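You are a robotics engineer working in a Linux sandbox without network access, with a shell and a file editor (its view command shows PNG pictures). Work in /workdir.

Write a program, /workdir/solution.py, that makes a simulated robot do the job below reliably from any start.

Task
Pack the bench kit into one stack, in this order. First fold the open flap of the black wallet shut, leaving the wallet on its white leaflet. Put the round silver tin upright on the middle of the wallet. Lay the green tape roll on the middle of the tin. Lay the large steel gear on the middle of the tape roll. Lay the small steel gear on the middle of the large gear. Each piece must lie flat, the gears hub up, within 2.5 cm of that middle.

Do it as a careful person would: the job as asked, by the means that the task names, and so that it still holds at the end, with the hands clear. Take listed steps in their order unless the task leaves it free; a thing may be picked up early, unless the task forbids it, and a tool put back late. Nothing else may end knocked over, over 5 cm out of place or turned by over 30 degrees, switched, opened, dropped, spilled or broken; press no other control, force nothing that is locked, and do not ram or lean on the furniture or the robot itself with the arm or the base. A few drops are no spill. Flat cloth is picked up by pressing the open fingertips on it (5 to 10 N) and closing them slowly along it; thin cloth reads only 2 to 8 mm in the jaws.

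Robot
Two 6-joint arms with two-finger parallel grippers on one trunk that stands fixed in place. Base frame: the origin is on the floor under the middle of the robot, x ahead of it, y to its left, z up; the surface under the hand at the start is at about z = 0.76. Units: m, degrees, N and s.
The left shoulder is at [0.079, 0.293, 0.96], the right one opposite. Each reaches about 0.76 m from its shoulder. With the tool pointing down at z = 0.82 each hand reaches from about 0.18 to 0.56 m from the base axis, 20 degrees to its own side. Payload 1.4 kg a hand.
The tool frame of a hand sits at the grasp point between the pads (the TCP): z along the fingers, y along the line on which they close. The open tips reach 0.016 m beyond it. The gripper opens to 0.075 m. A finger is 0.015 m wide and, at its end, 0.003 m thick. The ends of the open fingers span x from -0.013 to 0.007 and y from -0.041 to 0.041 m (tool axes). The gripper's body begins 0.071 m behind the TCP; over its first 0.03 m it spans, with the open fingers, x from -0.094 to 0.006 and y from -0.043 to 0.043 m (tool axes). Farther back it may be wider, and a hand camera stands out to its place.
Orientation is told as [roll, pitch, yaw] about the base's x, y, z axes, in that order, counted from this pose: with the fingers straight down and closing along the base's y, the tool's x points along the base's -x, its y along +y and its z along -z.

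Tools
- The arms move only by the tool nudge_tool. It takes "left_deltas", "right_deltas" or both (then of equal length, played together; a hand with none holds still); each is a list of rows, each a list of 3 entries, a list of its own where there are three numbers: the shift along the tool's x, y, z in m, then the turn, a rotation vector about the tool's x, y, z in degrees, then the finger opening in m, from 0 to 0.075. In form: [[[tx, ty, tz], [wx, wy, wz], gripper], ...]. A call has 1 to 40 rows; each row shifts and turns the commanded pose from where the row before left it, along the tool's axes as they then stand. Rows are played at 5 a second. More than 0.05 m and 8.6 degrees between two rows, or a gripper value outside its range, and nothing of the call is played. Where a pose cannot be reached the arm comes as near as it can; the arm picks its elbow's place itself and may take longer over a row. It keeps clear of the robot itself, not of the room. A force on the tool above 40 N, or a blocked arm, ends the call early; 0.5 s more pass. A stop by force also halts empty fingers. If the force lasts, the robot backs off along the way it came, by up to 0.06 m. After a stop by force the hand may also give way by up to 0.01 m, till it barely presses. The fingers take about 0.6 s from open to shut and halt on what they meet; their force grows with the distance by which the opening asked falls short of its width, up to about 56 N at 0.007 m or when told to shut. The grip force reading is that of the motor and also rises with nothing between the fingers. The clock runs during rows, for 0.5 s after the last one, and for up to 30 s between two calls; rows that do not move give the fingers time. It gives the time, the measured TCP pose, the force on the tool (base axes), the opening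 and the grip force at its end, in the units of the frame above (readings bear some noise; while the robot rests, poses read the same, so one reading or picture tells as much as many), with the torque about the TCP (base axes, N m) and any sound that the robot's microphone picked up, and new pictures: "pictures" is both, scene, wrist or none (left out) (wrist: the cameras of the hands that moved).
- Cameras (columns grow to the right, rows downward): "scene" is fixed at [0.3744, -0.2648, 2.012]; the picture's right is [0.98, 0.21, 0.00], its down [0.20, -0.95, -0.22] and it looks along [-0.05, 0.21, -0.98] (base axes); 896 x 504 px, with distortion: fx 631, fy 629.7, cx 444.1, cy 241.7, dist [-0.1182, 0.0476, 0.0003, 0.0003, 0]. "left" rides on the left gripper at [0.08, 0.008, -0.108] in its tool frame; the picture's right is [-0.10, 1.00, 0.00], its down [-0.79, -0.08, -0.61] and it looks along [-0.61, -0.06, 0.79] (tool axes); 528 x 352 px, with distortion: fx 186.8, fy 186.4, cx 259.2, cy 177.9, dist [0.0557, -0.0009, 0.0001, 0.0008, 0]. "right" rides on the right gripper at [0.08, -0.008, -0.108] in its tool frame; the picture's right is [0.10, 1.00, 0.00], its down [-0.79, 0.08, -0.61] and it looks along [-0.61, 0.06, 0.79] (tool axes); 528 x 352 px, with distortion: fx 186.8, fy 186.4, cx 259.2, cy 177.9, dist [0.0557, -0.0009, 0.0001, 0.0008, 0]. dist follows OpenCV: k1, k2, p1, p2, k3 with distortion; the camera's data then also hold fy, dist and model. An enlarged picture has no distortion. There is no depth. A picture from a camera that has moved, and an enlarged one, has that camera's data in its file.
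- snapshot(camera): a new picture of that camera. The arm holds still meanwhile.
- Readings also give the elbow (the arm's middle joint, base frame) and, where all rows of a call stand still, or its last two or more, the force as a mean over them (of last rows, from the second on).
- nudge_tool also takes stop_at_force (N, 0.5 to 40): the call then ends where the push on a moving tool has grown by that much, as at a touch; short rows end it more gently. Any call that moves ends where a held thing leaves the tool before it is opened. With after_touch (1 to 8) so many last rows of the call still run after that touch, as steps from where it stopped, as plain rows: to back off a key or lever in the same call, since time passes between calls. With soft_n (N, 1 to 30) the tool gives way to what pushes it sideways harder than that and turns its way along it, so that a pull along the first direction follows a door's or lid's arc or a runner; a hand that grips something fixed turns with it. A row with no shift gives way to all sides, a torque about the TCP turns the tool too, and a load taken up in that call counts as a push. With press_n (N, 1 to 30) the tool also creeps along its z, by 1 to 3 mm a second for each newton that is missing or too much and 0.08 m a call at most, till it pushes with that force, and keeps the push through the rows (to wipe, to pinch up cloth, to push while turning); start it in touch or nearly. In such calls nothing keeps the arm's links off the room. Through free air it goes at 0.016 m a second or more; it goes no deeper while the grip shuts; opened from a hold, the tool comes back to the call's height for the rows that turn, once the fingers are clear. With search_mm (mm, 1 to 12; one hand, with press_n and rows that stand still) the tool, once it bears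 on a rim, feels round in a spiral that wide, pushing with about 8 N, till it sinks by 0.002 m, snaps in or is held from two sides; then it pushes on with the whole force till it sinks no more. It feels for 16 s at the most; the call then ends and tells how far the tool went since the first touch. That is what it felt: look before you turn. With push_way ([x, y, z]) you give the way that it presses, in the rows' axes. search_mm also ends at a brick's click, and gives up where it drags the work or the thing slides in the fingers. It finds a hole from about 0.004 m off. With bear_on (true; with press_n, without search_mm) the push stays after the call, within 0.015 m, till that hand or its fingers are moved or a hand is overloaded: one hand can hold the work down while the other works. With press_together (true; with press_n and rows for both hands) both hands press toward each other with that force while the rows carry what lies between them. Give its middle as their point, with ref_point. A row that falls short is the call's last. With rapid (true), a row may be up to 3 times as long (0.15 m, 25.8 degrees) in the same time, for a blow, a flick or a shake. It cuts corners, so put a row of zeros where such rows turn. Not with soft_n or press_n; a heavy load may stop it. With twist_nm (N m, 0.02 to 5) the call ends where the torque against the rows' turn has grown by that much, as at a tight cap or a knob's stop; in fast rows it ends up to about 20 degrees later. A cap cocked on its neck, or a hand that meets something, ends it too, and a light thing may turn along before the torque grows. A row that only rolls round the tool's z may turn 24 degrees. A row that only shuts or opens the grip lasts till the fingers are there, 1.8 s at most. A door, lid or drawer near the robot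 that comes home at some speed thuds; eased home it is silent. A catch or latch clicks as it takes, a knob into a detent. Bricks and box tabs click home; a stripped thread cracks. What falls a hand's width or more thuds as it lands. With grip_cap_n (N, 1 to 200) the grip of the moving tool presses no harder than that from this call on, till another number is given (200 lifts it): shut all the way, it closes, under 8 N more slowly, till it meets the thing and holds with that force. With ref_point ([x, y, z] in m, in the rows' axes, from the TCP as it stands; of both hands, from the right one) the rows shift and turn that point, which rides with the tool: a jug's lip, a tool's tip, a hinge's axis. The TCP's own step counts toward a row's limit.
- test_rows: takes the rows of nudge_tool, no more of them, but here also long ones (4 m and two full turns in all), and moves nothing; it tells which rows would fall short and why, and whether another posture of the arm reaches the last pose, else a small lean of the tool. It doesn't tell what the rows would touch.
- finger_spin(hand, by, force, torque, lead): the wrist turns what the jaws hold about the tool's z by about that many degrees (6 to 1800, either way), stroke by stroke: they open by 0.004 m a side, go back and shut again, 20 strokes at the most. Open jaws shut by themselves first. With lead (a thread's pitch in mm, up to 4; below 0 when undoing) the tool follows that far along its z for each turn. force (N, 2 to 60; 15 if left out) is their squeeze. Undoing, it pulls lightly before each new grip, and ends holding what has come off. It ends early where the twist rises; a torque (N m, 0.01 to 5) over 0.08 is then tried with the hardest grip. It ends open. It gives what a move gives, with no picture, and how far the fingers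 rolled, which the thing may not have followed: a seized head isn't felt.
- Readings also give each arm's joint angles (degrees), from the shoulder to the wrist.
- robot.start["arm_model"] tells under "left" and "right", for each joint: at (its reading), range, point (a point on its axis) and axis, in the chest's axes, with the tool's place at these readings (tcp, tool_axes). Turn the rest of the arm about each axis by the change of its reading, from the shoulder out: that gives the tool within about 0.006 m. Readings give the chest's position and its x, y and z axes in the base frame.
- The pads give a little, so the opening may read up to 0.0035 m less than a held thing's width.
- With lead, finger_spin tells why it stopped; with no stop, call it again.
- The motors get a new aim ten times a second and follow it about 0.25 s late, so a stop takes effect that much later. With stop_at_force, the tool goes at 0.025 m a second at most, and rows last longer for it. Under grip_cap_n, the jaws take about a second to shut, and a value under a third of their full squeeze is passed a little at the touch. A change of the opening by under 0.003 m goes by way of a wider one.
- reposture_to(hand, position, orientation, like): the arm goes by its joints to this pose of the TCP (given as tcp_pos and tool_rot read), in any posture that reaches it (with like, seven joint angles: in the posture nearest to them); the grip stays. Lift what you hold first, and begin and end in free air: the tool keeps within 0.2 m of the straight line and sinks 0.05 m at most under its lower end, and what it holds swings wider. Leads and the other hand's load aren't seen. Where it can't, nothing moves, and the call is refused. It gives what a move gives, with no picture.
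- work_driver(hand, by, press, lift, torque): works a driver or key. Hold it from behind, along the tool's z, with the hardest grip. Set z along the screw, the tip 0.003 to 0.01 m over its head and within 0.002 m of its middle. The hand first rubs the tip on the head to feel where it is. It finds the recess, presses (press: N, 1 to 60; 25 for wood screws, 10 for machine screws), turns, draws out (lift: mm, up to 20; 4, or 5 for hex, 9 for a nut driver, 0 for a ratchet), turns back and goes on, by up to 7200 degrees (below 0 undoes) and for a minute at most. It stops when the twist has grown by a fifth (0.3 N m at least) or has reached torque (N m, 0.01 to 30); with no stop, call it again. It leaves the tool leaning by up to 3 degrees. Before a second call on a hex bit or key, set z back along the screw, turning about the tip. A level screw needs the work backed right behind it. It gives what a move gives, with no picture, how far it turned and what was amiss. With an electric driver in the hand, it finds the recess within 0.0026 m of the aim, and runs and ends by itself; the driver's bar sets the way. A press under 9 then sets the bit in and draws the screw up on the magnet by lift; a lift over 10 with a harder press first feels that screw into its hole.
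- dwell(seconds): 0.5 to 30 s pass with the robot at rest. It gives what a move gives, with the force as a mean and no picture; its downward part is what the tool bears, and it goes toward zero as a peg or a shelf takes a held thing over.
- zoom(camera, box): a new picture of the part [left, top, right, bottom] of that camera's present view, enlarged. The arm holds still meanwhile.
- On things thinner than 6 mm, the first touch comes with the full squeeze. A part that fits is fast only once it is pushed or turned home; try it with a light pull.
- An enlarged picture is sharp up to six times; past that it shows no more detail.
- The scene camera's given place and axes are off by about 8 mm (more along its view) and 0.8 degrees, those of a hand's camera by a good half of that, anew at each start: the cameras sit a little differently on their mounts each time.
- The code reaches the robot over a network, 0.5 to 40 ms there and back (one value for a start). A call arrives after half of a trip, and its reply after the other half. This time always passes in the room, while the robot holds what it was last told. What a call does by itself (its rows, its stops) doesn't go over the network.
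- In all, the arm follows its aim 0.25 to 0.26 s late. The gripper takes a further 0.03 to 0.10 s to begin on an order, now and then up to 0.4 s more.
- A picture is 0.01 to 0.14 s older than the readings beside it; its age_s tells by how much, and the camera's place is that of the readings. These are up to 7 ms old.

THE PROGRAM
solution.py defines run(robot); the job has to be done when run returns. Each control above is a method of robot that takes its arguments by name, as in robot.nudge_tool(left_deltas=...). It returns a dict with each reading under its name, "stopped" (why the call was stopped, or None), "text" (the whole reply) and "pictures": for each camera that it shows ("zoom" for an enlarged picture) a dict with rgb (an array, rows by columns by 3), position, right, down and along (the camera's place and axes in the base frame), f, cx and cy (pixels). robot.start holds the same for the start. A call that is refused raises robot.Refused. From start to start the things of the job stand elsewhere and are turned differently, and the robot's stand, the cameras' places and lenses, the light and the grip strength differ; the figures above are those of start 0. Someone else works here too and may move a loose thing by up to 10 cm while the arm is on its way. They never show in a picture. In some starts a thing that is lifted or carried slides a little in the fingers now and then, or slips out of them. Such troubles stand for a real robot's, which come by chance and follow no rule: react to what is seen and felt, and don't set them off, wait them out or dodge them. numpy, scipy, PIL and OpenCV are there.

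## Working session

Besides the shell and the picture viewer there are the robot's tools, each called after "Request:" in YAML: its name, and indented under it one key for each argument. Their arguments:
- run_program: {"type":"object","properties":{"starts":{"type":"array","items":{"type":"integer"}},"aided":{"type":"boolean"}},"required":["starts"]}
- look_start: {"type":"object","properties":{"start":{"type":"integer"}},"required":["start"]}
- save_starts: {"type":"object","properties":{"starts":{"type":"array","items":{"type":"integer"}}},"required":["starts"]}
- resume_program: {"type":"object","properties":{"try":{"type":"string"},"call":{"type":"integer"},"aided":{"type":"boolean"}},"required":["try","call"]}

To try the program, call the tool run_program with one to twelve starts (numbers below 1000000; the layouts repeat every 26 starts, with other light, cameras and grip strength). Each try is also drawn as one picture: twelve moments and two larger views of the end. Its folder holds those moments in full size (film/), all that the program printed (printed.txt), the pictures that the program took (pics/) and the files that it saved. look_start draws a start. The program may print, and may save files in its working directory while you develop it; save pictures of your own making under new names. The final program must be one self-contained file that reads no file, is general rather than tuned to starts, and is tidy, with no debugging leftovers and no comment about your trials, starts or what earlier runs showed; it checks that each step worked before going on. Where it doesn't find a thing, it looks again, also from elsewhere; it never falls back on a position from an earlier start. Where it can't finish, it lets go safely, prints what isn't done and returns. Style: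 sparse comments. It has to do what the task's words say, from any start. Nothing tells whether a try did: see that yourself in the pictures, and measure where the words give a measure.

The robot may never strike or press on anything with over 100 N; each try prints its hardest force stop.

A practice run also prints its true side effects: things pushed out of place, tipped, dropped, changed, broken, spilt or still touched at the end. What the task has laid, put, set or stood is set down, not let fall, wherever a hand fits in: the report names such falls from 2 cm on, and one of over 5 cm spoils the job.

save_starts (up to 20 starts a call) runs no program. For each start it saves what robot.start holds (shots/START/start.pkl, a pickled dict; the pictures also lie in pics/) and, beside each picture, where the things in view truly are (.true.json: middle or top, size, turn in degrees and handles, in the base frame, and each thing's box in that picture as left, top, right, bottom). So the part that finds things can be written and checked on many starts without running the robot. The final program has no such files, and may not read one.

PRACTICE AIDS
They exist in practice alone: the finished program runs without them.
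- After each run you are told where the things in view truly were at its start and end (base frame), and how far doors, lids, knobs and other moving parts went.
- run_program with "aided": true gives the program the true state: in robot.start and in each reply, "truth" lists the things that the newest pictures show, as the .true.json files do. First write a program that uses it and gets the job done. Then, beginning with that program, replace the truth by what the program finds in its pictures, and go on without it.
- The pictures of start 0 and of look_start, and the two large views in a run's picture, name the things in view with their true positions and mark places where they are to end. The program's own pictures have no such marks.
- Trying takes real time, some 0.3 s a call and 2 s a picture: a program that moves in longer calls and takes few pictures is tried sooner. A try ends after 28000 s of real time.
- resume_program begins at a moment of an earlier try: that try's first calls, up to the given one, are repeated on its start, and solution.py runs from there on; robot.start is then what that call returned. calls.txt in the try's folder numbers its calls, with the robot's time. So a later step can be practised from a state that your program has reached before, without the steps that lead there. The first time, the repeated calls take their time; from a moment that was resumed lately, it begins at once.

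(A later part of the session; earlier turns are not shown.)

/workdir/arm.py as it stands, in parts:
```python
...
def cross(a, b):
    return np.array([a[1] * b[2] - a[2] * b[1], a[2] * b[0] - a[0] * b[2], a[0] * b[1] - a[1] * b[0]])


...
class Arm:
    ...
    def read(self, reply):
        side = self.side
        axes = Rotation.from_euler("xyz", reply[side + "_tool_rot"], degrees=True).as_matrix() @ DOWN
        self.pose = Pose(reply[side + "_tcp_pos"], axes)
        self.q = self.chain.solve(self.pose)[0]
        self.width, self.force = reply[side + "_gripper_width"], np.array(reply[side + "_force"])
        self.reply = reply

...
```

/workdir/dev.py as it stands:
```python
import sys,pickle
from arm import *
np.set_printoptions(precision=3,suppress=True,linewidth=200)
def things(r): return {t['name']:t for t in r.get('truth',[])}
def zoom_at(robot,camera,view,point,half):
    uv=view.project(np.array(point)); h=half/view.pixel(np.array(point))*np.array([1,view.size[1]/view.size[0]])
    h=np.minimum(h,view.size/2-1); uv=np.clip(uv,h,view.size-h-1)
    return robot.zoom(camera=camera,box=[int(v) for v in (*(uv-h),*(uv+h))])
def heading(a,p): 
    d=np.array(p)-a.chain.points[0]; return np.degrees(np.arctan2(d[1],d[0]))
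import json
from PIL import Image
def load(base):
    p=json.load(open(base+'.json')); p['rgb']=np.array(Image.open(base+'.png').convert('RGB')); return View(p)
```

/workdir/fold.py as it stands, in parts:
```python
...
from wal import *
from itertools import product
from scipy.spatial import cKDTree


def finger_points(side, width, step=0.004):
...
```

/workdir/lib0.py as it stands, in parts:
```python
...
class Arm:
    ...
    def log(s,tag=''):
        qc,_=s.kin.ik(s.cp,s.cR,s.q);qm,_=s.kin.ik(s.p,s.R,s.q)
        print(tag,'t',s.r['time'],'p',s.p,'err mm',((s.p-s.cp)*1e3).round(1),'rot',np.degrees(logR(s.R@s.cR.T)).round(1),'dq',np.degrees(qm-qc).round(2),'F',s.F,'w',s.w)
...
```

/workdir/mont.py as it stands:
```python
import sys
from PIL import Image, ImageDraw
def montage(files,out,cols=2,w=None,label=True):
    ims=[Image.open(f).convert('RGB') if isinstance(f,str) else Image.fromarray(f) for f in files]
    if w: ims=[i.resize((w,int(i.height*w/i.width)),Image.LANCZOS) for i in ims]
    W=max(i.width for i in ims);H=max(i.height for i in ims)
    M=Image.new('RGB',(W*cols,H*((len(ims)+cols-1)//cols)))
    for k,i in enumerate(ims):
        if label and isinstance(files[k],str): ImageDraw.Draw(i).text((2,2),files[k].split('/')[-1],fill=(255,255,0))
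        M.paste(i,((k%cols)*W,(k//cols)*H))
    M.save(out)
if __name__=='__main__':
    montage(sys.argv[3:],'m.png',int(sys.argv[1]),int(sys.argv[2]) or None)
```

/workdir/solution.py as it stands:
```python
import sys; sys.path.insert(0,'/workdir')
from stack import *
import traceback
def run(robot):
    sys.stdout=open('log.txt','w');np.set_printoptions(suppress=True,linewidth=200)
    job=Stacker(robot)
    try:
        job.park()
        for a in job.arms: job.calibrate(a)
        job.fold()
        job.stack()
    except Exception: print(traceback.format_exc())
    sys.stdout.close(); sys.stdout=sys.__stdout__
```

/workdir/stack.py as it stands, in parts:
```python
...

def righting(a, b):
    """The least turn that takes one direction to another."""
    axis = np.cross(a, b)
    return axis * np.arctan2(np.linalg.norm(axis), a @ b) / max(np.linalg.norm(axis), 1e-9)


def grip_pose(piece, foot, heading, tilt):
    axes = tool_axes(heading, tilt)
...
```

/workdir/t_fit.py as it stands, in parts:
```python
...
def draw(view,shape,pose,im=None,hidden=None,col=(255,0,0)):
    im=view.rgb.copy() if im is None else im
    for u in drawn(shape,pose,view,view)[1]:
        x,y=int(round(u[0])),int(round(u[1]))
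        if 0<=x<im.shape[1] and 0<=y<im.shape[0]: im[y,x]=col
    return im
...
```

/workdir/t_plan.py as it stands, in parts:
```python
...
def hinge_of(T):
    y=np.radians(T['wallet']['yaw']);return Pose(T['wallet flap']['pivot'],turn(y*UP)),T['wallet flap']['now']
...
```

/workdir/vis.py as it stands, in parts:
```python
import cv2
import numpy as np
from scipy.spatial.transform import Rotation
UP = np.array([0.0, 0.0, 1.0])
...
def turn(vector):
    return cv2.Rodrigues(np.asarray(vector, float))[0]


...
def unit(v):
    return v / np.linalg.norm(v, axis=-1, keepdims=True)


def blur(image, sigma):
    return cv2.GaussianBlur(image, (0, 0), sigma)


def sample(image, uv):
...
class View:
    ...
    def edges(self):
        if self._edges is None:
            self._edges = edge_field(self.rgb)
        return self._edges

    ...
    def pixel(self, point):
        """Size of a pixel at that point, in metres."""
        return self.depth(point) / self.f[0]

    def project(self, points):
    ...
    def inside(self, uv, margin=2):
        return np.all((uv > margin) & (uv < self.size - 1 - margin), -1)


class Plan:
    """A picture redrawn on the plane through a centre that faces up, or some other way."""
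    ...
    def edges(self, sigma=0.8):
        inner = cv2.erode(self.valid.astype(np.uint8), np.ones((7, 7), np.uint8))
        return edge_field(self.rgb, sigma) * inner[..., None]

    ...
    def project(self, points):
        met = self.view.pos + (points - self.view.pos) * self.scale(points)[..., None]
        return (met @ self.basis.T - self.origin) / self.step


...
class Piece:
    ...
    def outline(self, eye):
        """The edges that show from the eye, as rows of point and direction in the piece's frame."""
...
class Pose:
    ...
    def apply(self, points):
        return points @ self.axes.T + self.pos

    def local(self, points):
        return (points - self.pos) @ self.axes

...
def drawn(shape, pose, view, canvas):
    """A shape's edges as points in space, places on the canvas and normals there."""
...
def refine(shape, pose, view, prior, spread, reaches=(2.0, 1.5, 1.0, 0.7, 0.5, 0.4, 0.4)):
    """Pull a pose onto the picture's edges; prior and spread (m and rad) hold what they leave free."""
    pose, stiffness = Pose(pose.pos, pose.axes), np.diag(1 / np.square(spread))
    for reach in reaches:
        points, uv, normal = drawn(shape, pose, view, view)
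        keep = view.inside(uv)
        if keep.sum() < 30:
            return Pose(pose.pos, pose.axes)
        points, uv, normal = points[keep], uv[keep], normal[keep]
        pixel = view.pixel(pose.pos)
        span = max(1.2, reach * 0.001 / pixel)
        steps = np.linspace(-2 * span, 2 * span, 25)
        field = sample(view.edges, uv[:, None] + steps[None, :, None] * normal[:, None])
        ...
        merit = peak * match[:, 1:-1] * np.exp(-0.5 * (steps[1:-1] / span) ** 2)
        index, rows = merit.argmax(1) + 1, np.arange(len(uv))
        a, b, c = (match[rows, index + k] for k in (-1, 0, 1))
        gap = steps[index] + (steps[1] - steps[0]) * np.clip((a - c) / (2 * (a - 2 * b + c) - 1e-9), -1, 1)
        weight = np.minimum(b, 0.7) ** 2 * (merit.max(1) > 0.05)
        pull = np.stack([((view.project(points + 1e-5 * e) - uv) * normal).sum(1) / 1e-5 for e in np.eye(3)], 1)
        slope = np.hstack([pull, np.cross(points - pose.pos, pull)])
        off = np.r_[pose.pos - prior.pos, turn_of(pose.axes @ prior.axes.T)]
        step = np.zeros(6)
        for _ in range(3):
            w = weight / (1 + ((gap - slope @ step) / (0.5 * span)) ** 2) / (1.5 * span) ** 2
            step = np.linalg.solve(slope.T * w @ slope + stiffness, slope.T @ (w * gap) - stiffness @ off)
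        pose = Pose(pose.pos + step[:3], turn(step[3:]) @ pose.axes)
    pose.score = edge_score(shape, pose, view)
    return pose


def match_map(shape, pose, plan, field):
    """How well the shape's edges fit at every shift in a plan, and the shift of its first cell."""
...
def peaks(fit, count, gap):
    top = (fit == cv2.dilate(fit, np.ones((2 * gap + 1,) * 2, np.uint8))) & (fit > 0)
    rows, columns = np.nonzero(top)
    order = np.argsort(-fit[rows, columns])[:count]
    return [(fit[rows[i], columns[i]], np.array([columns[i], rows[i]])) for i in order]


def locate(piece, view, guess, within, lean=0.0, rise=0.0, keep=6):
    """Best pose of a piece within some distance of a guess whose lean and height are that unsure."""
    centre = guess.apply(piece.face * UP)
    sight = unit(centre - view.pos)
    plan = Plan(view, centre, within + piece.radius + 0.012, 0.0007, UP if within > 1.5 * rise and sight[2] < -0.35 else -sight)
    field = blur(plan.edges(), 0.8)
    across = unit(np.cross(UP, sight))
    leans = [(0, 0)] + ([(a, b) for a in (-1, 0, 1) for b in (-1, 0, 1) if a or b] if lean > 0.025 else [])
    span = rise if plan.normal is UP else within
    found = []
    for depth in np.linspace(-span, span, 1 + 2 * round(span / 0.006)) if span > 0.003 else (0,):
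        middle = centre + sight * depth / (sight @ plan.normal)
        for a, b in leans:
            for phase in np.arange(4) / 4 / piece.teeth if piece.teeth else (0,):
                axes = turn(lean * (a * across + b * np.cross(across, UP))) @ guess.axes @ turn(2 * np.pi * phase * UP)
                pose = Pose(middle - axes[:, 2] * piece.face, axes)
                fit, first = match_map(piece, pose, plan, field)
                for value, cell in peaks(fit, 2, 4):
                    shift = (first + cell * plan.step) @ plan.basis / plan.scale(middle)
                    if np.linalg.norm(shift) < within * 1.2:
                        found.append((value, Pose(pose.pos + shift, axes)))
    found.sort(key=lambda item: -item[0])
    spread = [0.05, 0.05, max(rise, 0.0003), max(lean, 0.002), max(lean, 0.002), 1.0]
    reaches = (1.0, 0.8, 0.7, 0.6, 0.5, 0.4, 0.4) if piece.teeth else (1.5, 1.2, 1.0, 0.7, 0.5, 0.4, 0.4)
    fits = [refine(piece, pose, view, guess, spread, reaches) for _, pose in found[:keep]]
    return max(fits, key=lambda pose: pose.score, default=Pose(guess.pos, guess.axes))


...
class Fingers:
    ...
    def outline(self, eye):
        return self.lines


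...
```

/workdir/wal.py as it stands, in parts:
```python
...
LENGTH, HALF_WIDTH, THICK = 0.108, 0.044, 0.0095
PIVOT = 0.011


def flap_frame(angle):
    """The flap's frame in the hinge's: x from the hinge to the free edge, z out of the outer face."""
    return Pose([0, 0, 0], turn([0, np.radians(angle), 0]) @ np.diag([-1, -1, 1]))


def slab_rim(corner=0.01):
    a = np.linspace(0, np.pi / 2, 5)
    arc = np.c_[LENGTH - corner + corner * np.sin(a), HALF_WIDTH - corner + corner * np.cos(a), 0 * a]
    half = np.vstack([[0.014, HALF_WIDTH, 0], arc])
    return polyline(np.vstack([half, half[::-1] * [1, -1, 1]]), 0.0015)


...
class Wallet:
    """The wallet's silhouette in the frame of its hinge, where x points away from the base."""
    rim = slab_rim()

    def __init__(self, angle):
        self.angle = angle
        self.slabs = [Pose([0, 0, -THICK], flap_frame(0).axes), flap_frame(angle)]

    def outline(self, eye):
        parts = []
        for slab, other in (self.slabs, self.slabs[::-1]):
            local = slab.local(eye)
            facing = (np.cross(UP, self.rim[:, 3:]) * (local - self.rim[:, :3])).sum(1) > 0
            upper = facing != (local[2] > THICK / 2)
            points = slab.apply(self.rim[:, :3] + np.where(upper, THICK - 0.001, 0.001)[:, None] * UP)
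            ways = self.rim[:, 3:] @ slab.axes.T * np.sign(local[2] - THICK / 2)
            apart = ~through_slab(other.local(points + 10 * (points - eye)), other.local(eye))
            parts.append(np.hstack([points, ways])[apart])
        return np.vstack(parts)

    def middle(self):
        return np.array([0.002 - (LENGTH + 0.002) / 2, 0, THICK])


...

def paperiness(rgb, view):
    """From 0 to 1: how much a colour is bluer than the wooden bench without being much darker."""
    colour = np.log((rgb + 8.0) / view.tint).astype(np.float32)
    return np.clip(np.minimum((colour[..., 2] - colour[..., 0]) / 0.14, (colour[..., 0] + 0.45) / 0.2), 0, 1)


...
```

View /workdir/m.png

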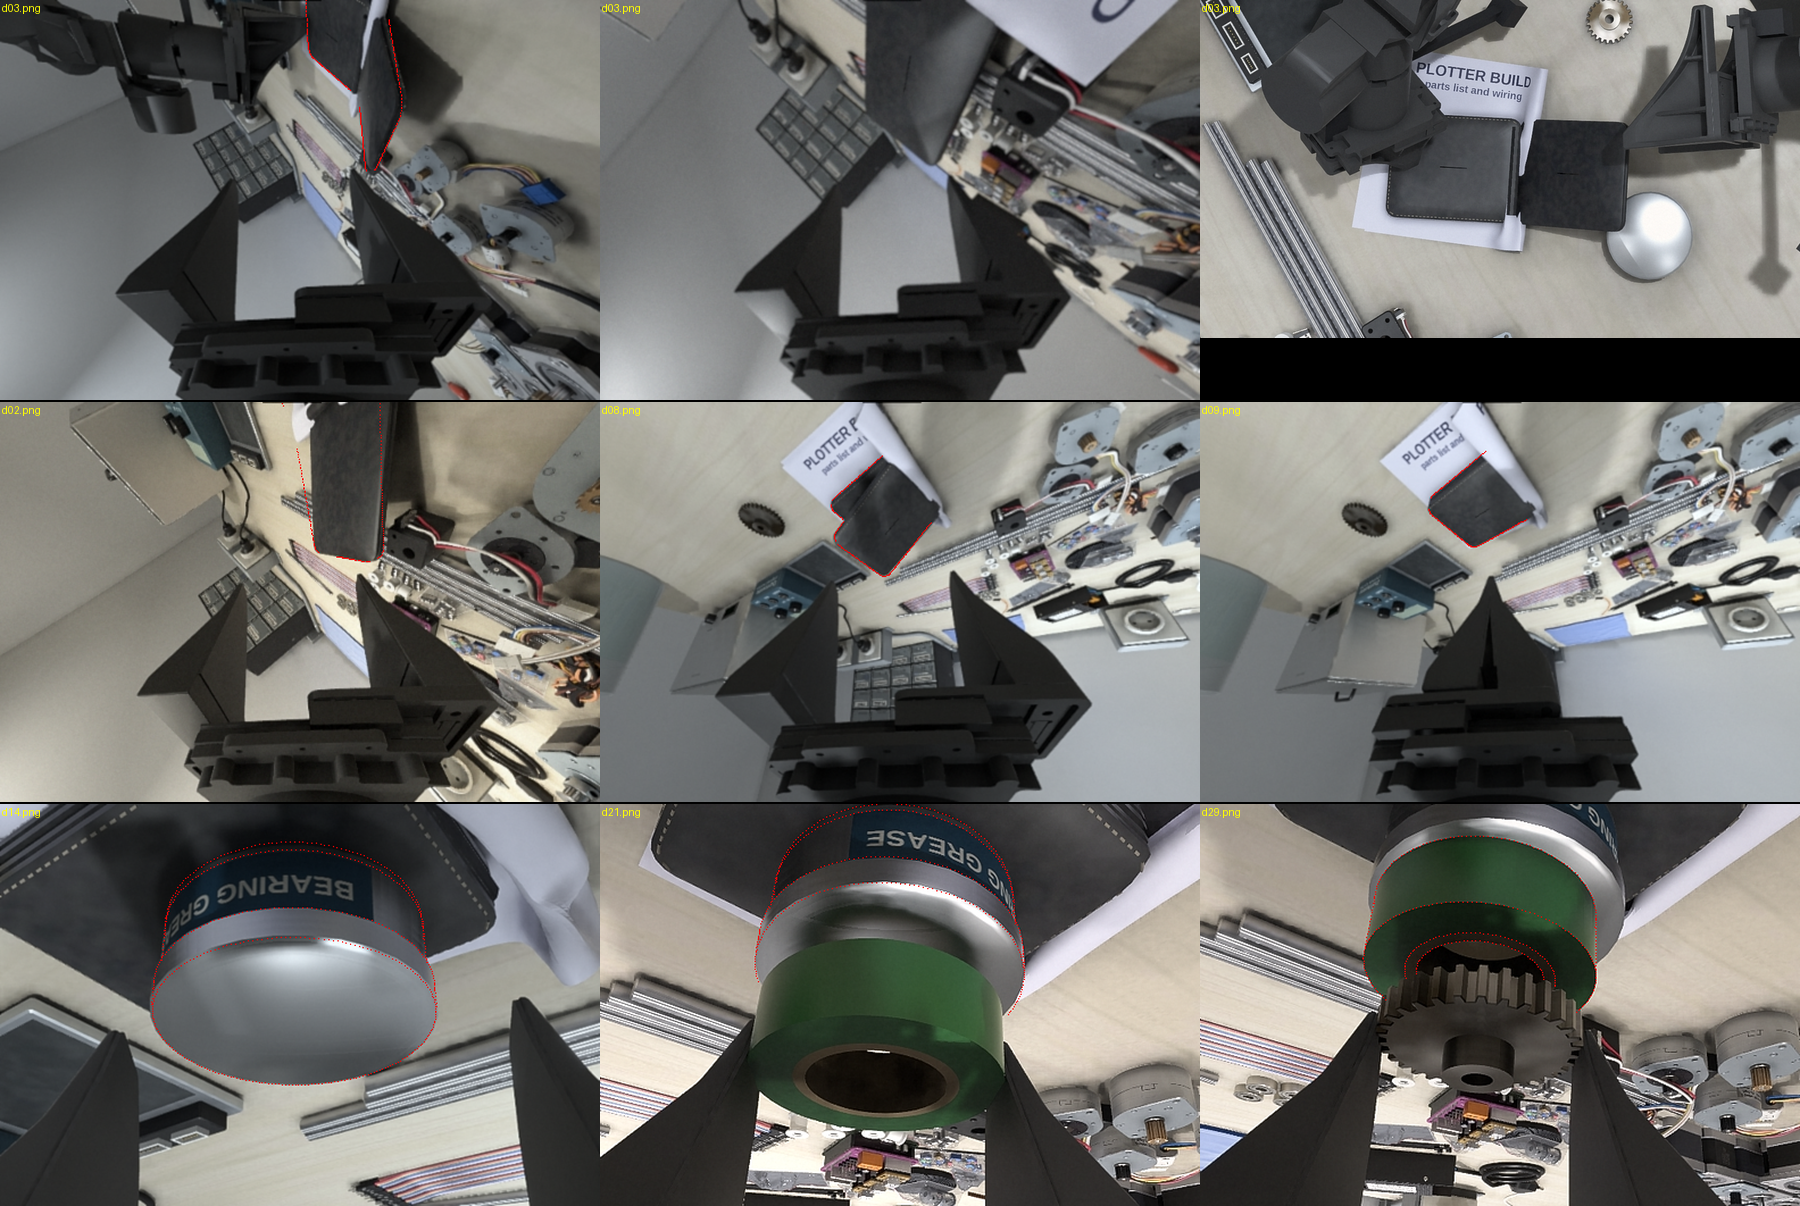

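```bash
cd /workdir && python3 - <<'E'
import pickle,numpy as np
D=pickle.load(open('runs/016_start3/data.pkl','rb'))
for k,v in D.items():
    print(k,type(v), (list(v.keys()) if isinstance(v,dict) else len(v)))
w=D['wrist']
print([ (type(x), list(x.keys())[:8] if isinstance(x,dict) else [type(y) for y in x] if isinstance(x,(list,tuple)) else x) for x in (w if isinstance(w,list) else w.values())][:3])
E
cat runs/016_start3/solution.py; ls runs/016_start3/pics | head -40
```

```text
scene <class 'dict'> ['position', 'right', 'down', 'along', 'f', 'cx', 'cy', 'fy', 'dist', 'model', 'age_s', 'rgb']
T <class 'dict'> ['wallet flap', 'grease tin', 'wallet', 'insulating tape', 'grease tin lid', 'large spur gear', 'small spur gear', 'measuring jug']
tiles <class 'list'> 4
zoom <class 'dict'> ['position', 'right', 'down', 'along', 'f', 'cx', 'cy', 'age_s', 'rgb']
wrist <class 'list'> 2
[(<class 'tuple'>, [<class 'str'>, <class 'numpy.ndarray'>, <class 'numpy.ndarray'>, <class 'float'>, <class 'dict'>, <class 'dict'>]), (<class 'tuple'>, [<class 'str'>, <class 'numpy.ndarray'>, <class 'numpy.ndarray'>, <class 'float'>, <class 'dict'>, <class 'dict'>])]
import sys; sys.path.insert(0,'/workdir')
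from dev import *
def run(robot):
    sys.stdout=open('log.txt','w')
    A=[Arm(robot,'left'),Arm(robot,'right')];D={}
    for a in A: a.park()
    r=robot.snapshot(camera='scene');sv=View(r['pictures']['scene']);T=things(r);D['scene']=r['pictures']['scene'];D['T']=T
    D['tiles']=[zoom_at(robot,'scene',sv,[.48,y,.77],.33)['pictures']['zoom'] for y in (-.36,-.09,.18,.45)]
    c=np.array(T['wallet flap']['pivot']);D['zoom']=zoom_at(robot,'scene',sv,c,.25)['pictures']['zoom'];D['wrist']=[]
    for a in A:
        p=c+[0,0,.14];t=a.upright([p]);print(a.side,t)
        if t is None: continue
        a.travel(Pose(p,tool_axes(a.heading(p),t)));print(a.pose.pos-p)
        r=robot.snapshot(camera=a.side);v=View(r['pictures'][a.side])
        z=zoom_at(robot,a.side,v,a.pose.pos,.07)['pictures']['zoom']
        D['wrist'].append((a.side,a.pose.pos,a.pose.axes,a.width,r['pictures'][a.side],z))
        a.park()
    pickle.dump(D,open('data.pkl','wb'))
    sys.stdout.close(); sys.stdout=sys.__stdout__
000_left.json
000_left.png
000_right.json
000_right.png
000_scene.json
000_scene.png
004_scene.json
004_scene.png
005_zoom.json
005_zoom.png
006_zoom.json
006_zoom.png
007_zoom.json
007_zoom.png
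008_zoom.json
008_zoom.png
009_zoom.json
009_zoom.png
013_left.json
013_left.png
014_zoom.json
014_zoom.png
021_right.json
021_right.png
022_zoom.json
022_zoom.png
```

```bash
cd /workdir && python3 - <<'E'
s=open('vis.py').read()
s=s.replace('''        step = np.zeros(6)
''','''        if len(spread) > 6:
            slope, off = np.c_[slope, slope[:, 3:] @ pose.axes[:, 1] * shape.swings(pose.local(points))], np.r_[off, 0]
        step = np.zeros(len(spread))
''')
s=s.replace('''        pose = Pose(pose.pos + step[:3], turn(step[3:]) @ pose.axes)
''','''        pose = Pose(pose.pos + step[:3], turn(step[3:6]) @ pose.axes)
        if len(spread) > 6:
            shape.bend(np.degrees(step[6]))
''')
s=s.replace('''    """Pull a pose onto the picture's edges; prior and spread (m and rad) hold what they leave free."""''',
'''    """Pull a pose onto the picture's edges; prior and spread (m and rad) hold what they leave free.

    A seventh spread lets the shape's hinge bend as well.
    """''')
s=s.replace('''def blur(image''','''def righting(a, b):
    """The least turn that takes one direction to another."""
    axis = np.cross(a, b)
    return axis * np.arctan2(np.linalg.norm(axis), a @ b) / max(np.linalg.norm(axis), 1e-9)


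def blur(image''')
s=s.replace('''    leans = [(0, 0)] + ([(a, b) for a in (-1, 0, 1) for b in (-1, 0, 1) if a or b] if lean > 0.025 else [])
''','''    rings = 0 if lean < 0.025 else int(np.ceil(lean / 0.12))
    leans = [(a / max(rings, 1), b / max(rings, 1)) for a, b in product(range(-rings, rings + 1), repeat=2)
             if a * a + b * b <= rings * rings + 1]
''')
s=s.replace('import cv2\n','from itertools import product\n\nimport cv2\n',1)
open('vis.py','w').write(s)

s=open('wal.py').read()
s=s.replace('''    rim = slab_rim()

    def __init__(self, angle):
        self.angle = angle
        self.slabs = [Pose([0, 0, -THICK], flap_frame(0).axes), flap_frame(angle)]
''','''    rim = slab_rim()
    face = np.array([[r, y, THICK / 2] for r in np.linspace(0.028, 0.098, 10) for y in np.linspace(-0.035, 0.035, 10)])

    def __init__(self, angle):
        self.angle = angle
        self.bend(0)

    def bend(self, by):
        self.angle = float(np.clip(self.angle + by, 0, 175))
        self.slabs = [Pose([0, 0, -THICK], flap_frame(0).axes), flap_frame(self.angle)]

    @staticmethod
    def swings(points):
        return (points[:, 2] > 0) | (points[:, 0] > 0.005)
''')
a=s.index('    def middle(self)');b=s.index('def paperiness')
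s=s[:a].rstrip()+'''


def brightness(view, uv):
    return np.log(sample(view.rgb, uv).mean(-1) + 8)


def rate_wallet(shape, pose, view):
    """Score a fit by its edges and its dark inside; the merit also counts how much outline it explains."""
    _, uv, normal = drawn(shape, pose, view, view)
    keep = view.inside(uv, 6)
    faces = view.project(pose.apply(np.vstack([slab.apply(shape.face) for slab in shape.slabs])))
    faces = faces[view.inside(faces)]
    if view.blocker is not None:
        faces = faces[:0]
    pose.angle, pose.merit = shape.angle, 0.0
    if keep.sum() < 30:
        pose.score = 0.0
        return pose
    step = normal[keep] * max(2.0, 0.002 / view.pixel(pose.pos))
    inner, outer = (brightness(view, uv[keep] + k * step) for k in (1, -1))
    pale = (brightness(view, faces) > np.percentile(outer, 75) - 0.3).mean() if len(faces) else 0.0
    pose.score = (pose.score + np.clip((outer - inner) / 0.4, -1, 1).mean()) / 2 - pale
    pose.merit = (pose.score - 0.3) * keep.sum() / 200
    return pose


def fit_wallet(view, guess, angles, within, spread, keep=4):
    """The hinge pose near a guess, with the flap's angle, that explains the most outline."""
    sight = unit(guess.pos - view.pos)
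    plan = Plan(view, guess.pos, within + 0.14, 0.0015, UP if sight[2] < -0.5 else -sight)
    field = blur(plan.edges(), 1.0)
    cells = np.dstack(np.meshgrid(*[np.arange(len(field)) * plan.step] * 2))
    found = []
    for angle, yaw in product(angles, np.radians([0, -5, 5]) if spread[5] > 0.08 else (0,)):
        shape, pose = Wallet(angle), Pose(guess.pos, turn(yaw * UP) @ guess.axes)
        fit, first = match_map(shape, pose, plan, field)
        fit[np.linalg.norm(first + cells, axis=2) > within] = 0
        length = view.inside(drawn(shape, pose, view, view)[1]).sum()
        for value, cell in peaks(fit, 1 if len(angles) > 3 else 3, 3):
            shift = (first + cell * plan.step) @ plan.basis
            found.append((value * length ** 0.7, angle, Pose(pose.pos + shift, pose.axes)))
    found.sort(key=lambda item: -item[0])
    starts = found[:keep] + [item for item in found[keep:] if abs(item[1] - found[0][1]) > 50][:keep // 2]
    fits = [rate_wallet(Wallet(0), Pose(guess.pos, guess.axes), view)] * (not starts)
    for _, angle, pose in starts:
        shape = Wallet(angle)
        pose = refine(shape, pose, view, guess, spread, (4, 3, 2.5, 2, 1.5, 1.2, 1, 0.8))
        fits.append(rate_wallet(shape, pose, view))
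    return max(fits, key=lambda pose: pose.merit)


'''+s[b:]
s=s.replace("PIVOT = 0.011\n","PIVOT = 0.011\nMIDDLE = np.array([-0.053, 0, THICK])\n")
open('wal.py','w').write(s)
E
cat > t_wal3.py <<'E'
from dev import *
from wal import *
from t_fit import draw
from mont import montage
from t_plan import hinge_of
import time
ims=[]
for n in (3,4,6,9,12,17,24):
    D=pickle.load(open(f'runs/016_start{n}/data.pkl','rb'));h,ang=hinge_of(D['T']);out=[n,ang]
    for p,sp in [(D['scene'],[.02,.02,.001,.001,.001,.2,.2]),(D['zoom'],[.02,.02,.001,.001,.001,.2,.2])]+[(w[4],[.03,.03,.008,.04,.04,.1,.2]) for w in D['wrist']]:
        v=View(p);t=time.time();f=fit_wallet(v,h,range(0,176,8),.035,sp,6)
        out.append('%.0f s%.2f m%.2f (%.1fs)'%(f.angle,f.score,f.merit,time.time()-t))
        if p is D['zoom']: ims.append(draw(v,Wallet(f.angle),f))
    print(*out,sep=' | ')
montage(ims[:6],'m.png',2)
E
python3 t_wal3.py
```

```text
3 | 149.6 | 139 s0.87 m1.03 (0.6s) | 154 s0.82 m0.93 (0.6s) | 154 s0.46 m0.17 (0.6s) | 8 s0.41 m0.11 (0.5s)
4 | 149.6 | 126 s0.84 m0.97 (0.6s) | 133 s0.79 m0.89 (0.6s) | 152 s0.93 m0.98 (0.6s) | 149 s0.97 m0.87 (0.6s)
6 | 150.0 | 112 s0.85 m1.00 (0.6s) | 152 s0.82 m0.93 (0.6s) | 150 s0.80 m0.68 (0.6s)
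9 | 125.6 | 124 s0.89 m1.07 (0.6s) | 123 s0.86 m1.01 (0.6s) | 126 s0.92 m0.92 (0.6s)
12 | 149.2 | 118 s0.87 m1.04 (0.6s) | 150 s0.84 m0.97 (0.6s) | 50 s0.52 m0.40 (0.6s) | 150 s0.73 m0.78 (0.6s)
17 | 149.2 | 157 s0.91 m1.10 (0.6s) | 157 s0.87 m1.03 (0.5s) | 150 s0.85 m0.53 (0.6s)
24 | 149.2 | 155 s0.99 m1.25 (0.6s) | 156 s0.98 m1.23 (0.6s) | 119 s0.70 m0.61 (0.6s) | 151 s0.99 m0.88 (0.6s)
```

View /workdir/m.png

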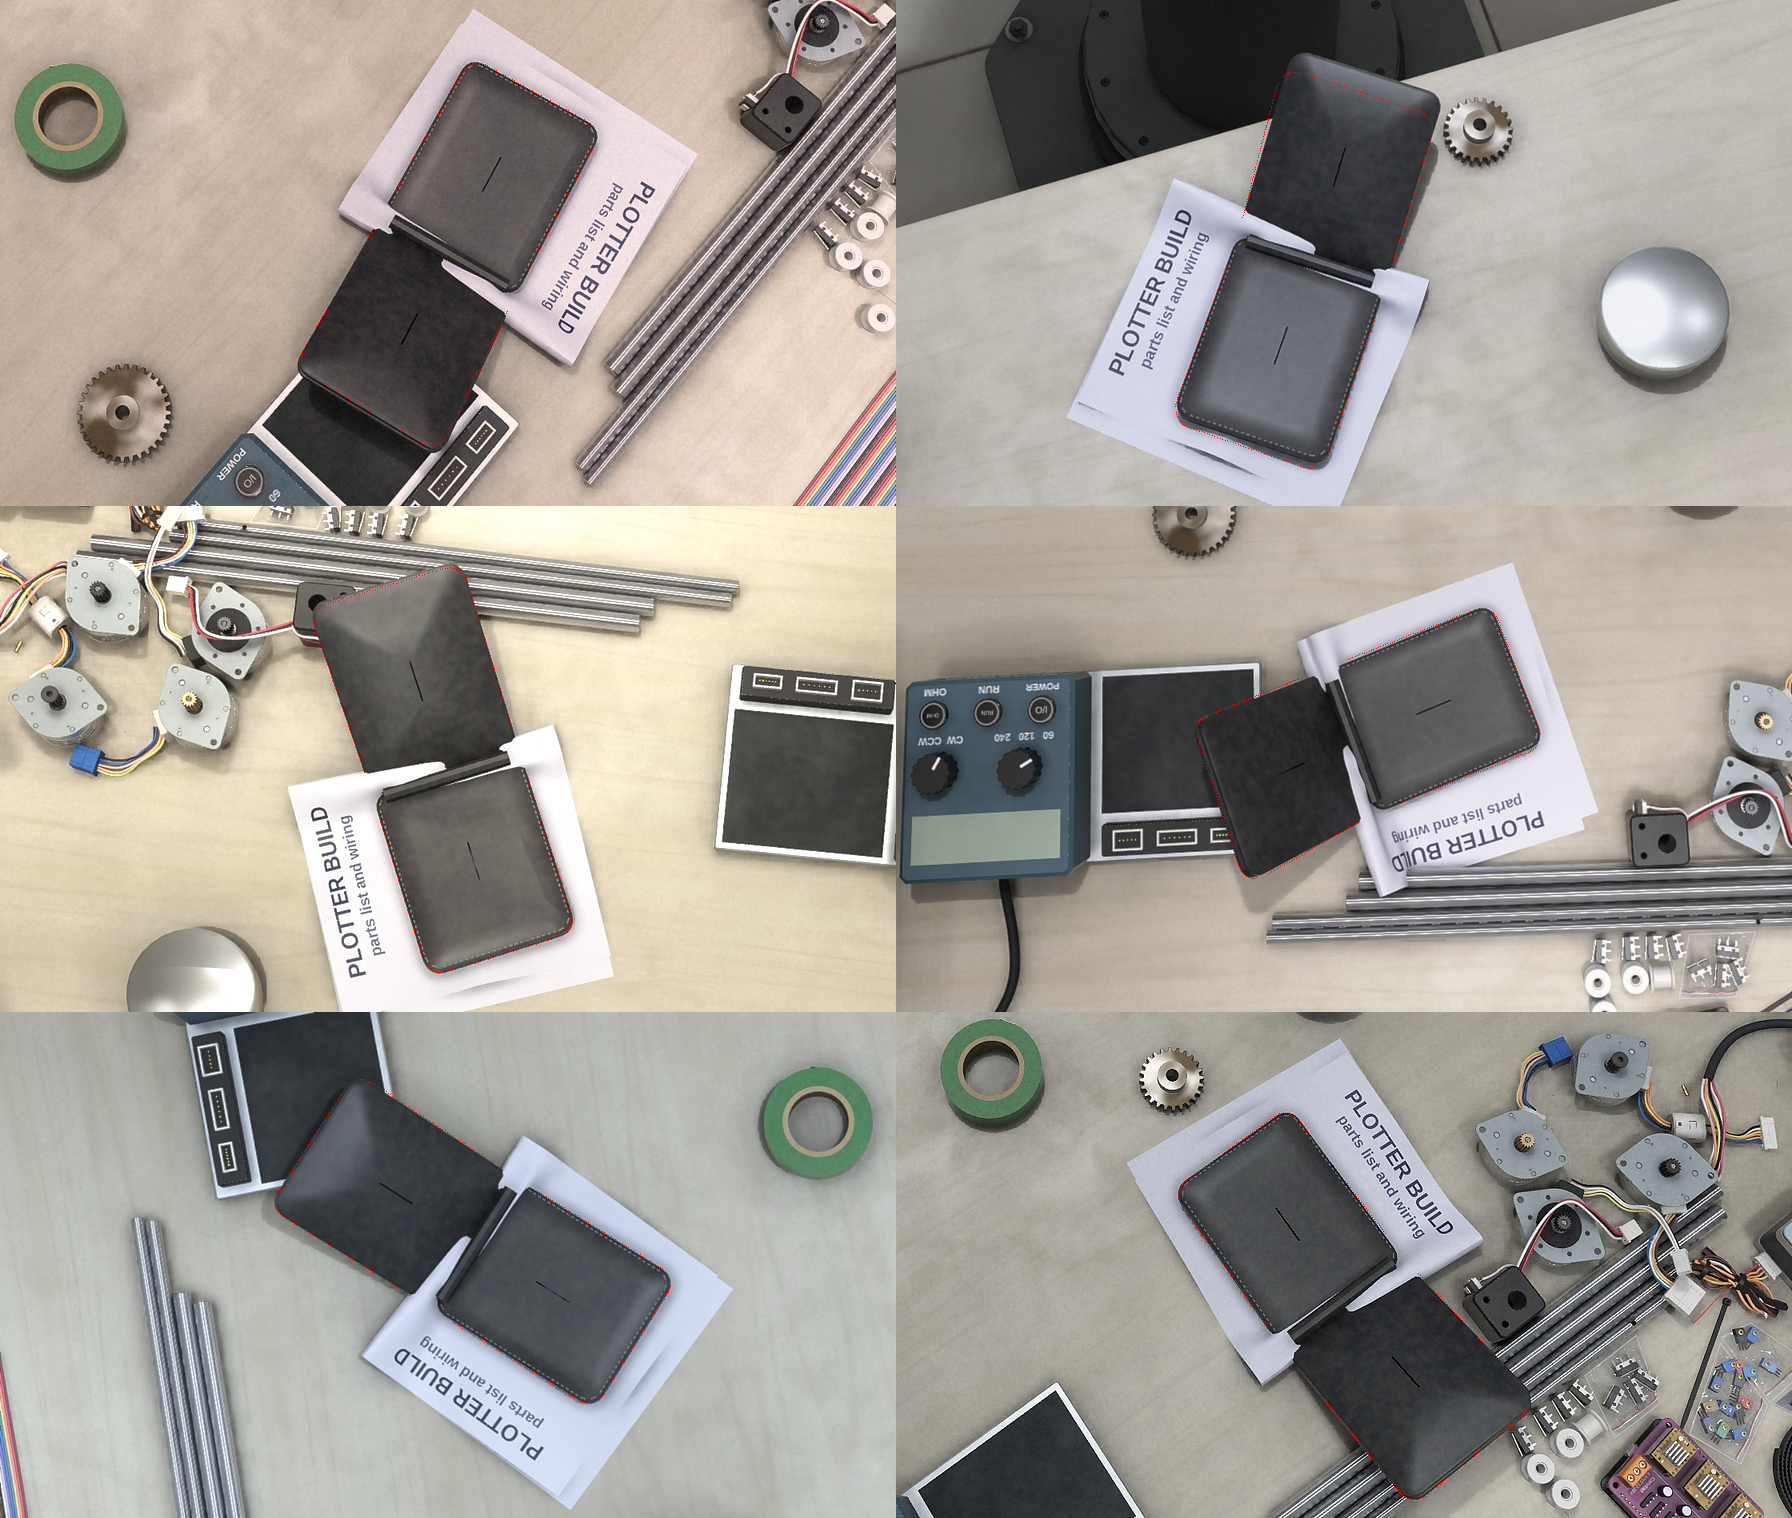

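```bash
cd /workdir && cat > t_q.py <<'E'
from dev import *
from wal import *
from t_fit import draw
from mont import montage
from t_plan import hinge_of
ims=[]
for n,k in ((12,-1),(6,-1),(3,0),(3,1),(12,0),(24,0)):
    D=pickle.load(open(f'runs/016_start{n}/data.pkl','rb'));h,ang=hinge_of(D['T'])
    p,sp=(D['scene'],[.02,.02,.001,.001,.001,.2,.2]) if k<0 else (D['wrist'][k][4],[.03,.03,.008,.04,.04,.1,.2])
    v=View(p);f=fit_wallet(v,h,range(0,176,8),.035,sp,6)
    print(n,k,[(a,round((g:=fit_wallet(v,h,[a],.035,sp,6)).angle),round(g.score,2),round(g.merit,2)) for a in (112,128,136,144,152,160)])
    im=draw(v,Wallet(f.angle),f)
    if k<0:
        u=v.project(h.pos).astype(int);im=im[u[1]-66:u[1]+66,u[0]-99:u[0]+99]
    ims.append(np.ascontiguousarray(im))
montage(ims,'m.png',3,600)
E
python3 t_q.py
```

```text
12 -1 [(112, 118, np.float64(0.87), np.float64(1.04)), (128, 147, np.float64(0.83), np.float64(0.96)), (136, 147, np.float64(0.83), np.float64(0.96)), (144, 147, np.float64(0.83), np.float64(0.96)), (152, 147, np.float64(0.83), np.float64(0.96)), (160, 147, np.float64(0.83), np.float64(0.96))]
6 -1 [(112, 111, np.float64(0.85), np.float64(1.0)), (128, 159, np.float64(0.83), np.float64(0.96)), (136, 159, np.float64(0.83), np.float64(0.96)), (144, 159, np.float64(0.83), np.float64(0.96)), (152, 159, np.float64(0.83), np.float64(0.96)), (160, 160, np.float64(0.83), np.float64(0.96))]
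3 0 [(112, 0, 0.0, 0.0), (128, 142, np.float64(0.22), np.float64(-0.06)), (136, 149, np.float64(0.49), np.float64(0.15)), (144, 148, np.float64(0.55), np.float64(0.23)), (152, 154, np.float64(0.46), np.float64(0.17)), (160, 154, np.float64(0.39), np.float64(0.08))]
3 1 [(112, 0, np.float64(-0.05), np.float64(-0.32)), (128, 0, np.float64(-0.05), np.float64(-0.32)), (136, 132, np.float64(0.02), np.float64(-0.51)), (144, 141, np.float64(0.07), np.float64(-0.41)), (152, 159, np.float64(0.19), np.float64(-0.2)), (160, 164, np.float64(0.06), np.float64(-0.44))]
12 0 [(112, 0, np.float64(0.08), np.float64(-0.19)), (128, 0, np.float64(0.08), np.float64(-0.19)), (136, 131, np.float64(0.55), np.float64(0.45)), (144, 136, np.float64(0.51), np.float64(0.38)), (152, 147, np.float64(0.51), np.float64(0.39)), (160, 153, np.float64(0.54), np.float64(0.44))]
24 0 [(112, 114, np.float64(0.46), np.float64(0.24)), (128, 128, np.float64(0.77), np.float64(0.63)), (136, 156, np.float64(0.87), np.float64(0.55)), (144, 156, np.float64(0.87), np.float64(0.55)), (152, 157, np.float64(0.87), np.float64(0.55)), (160, 157, np.float64(0.87), np.float64(0.55))]
```

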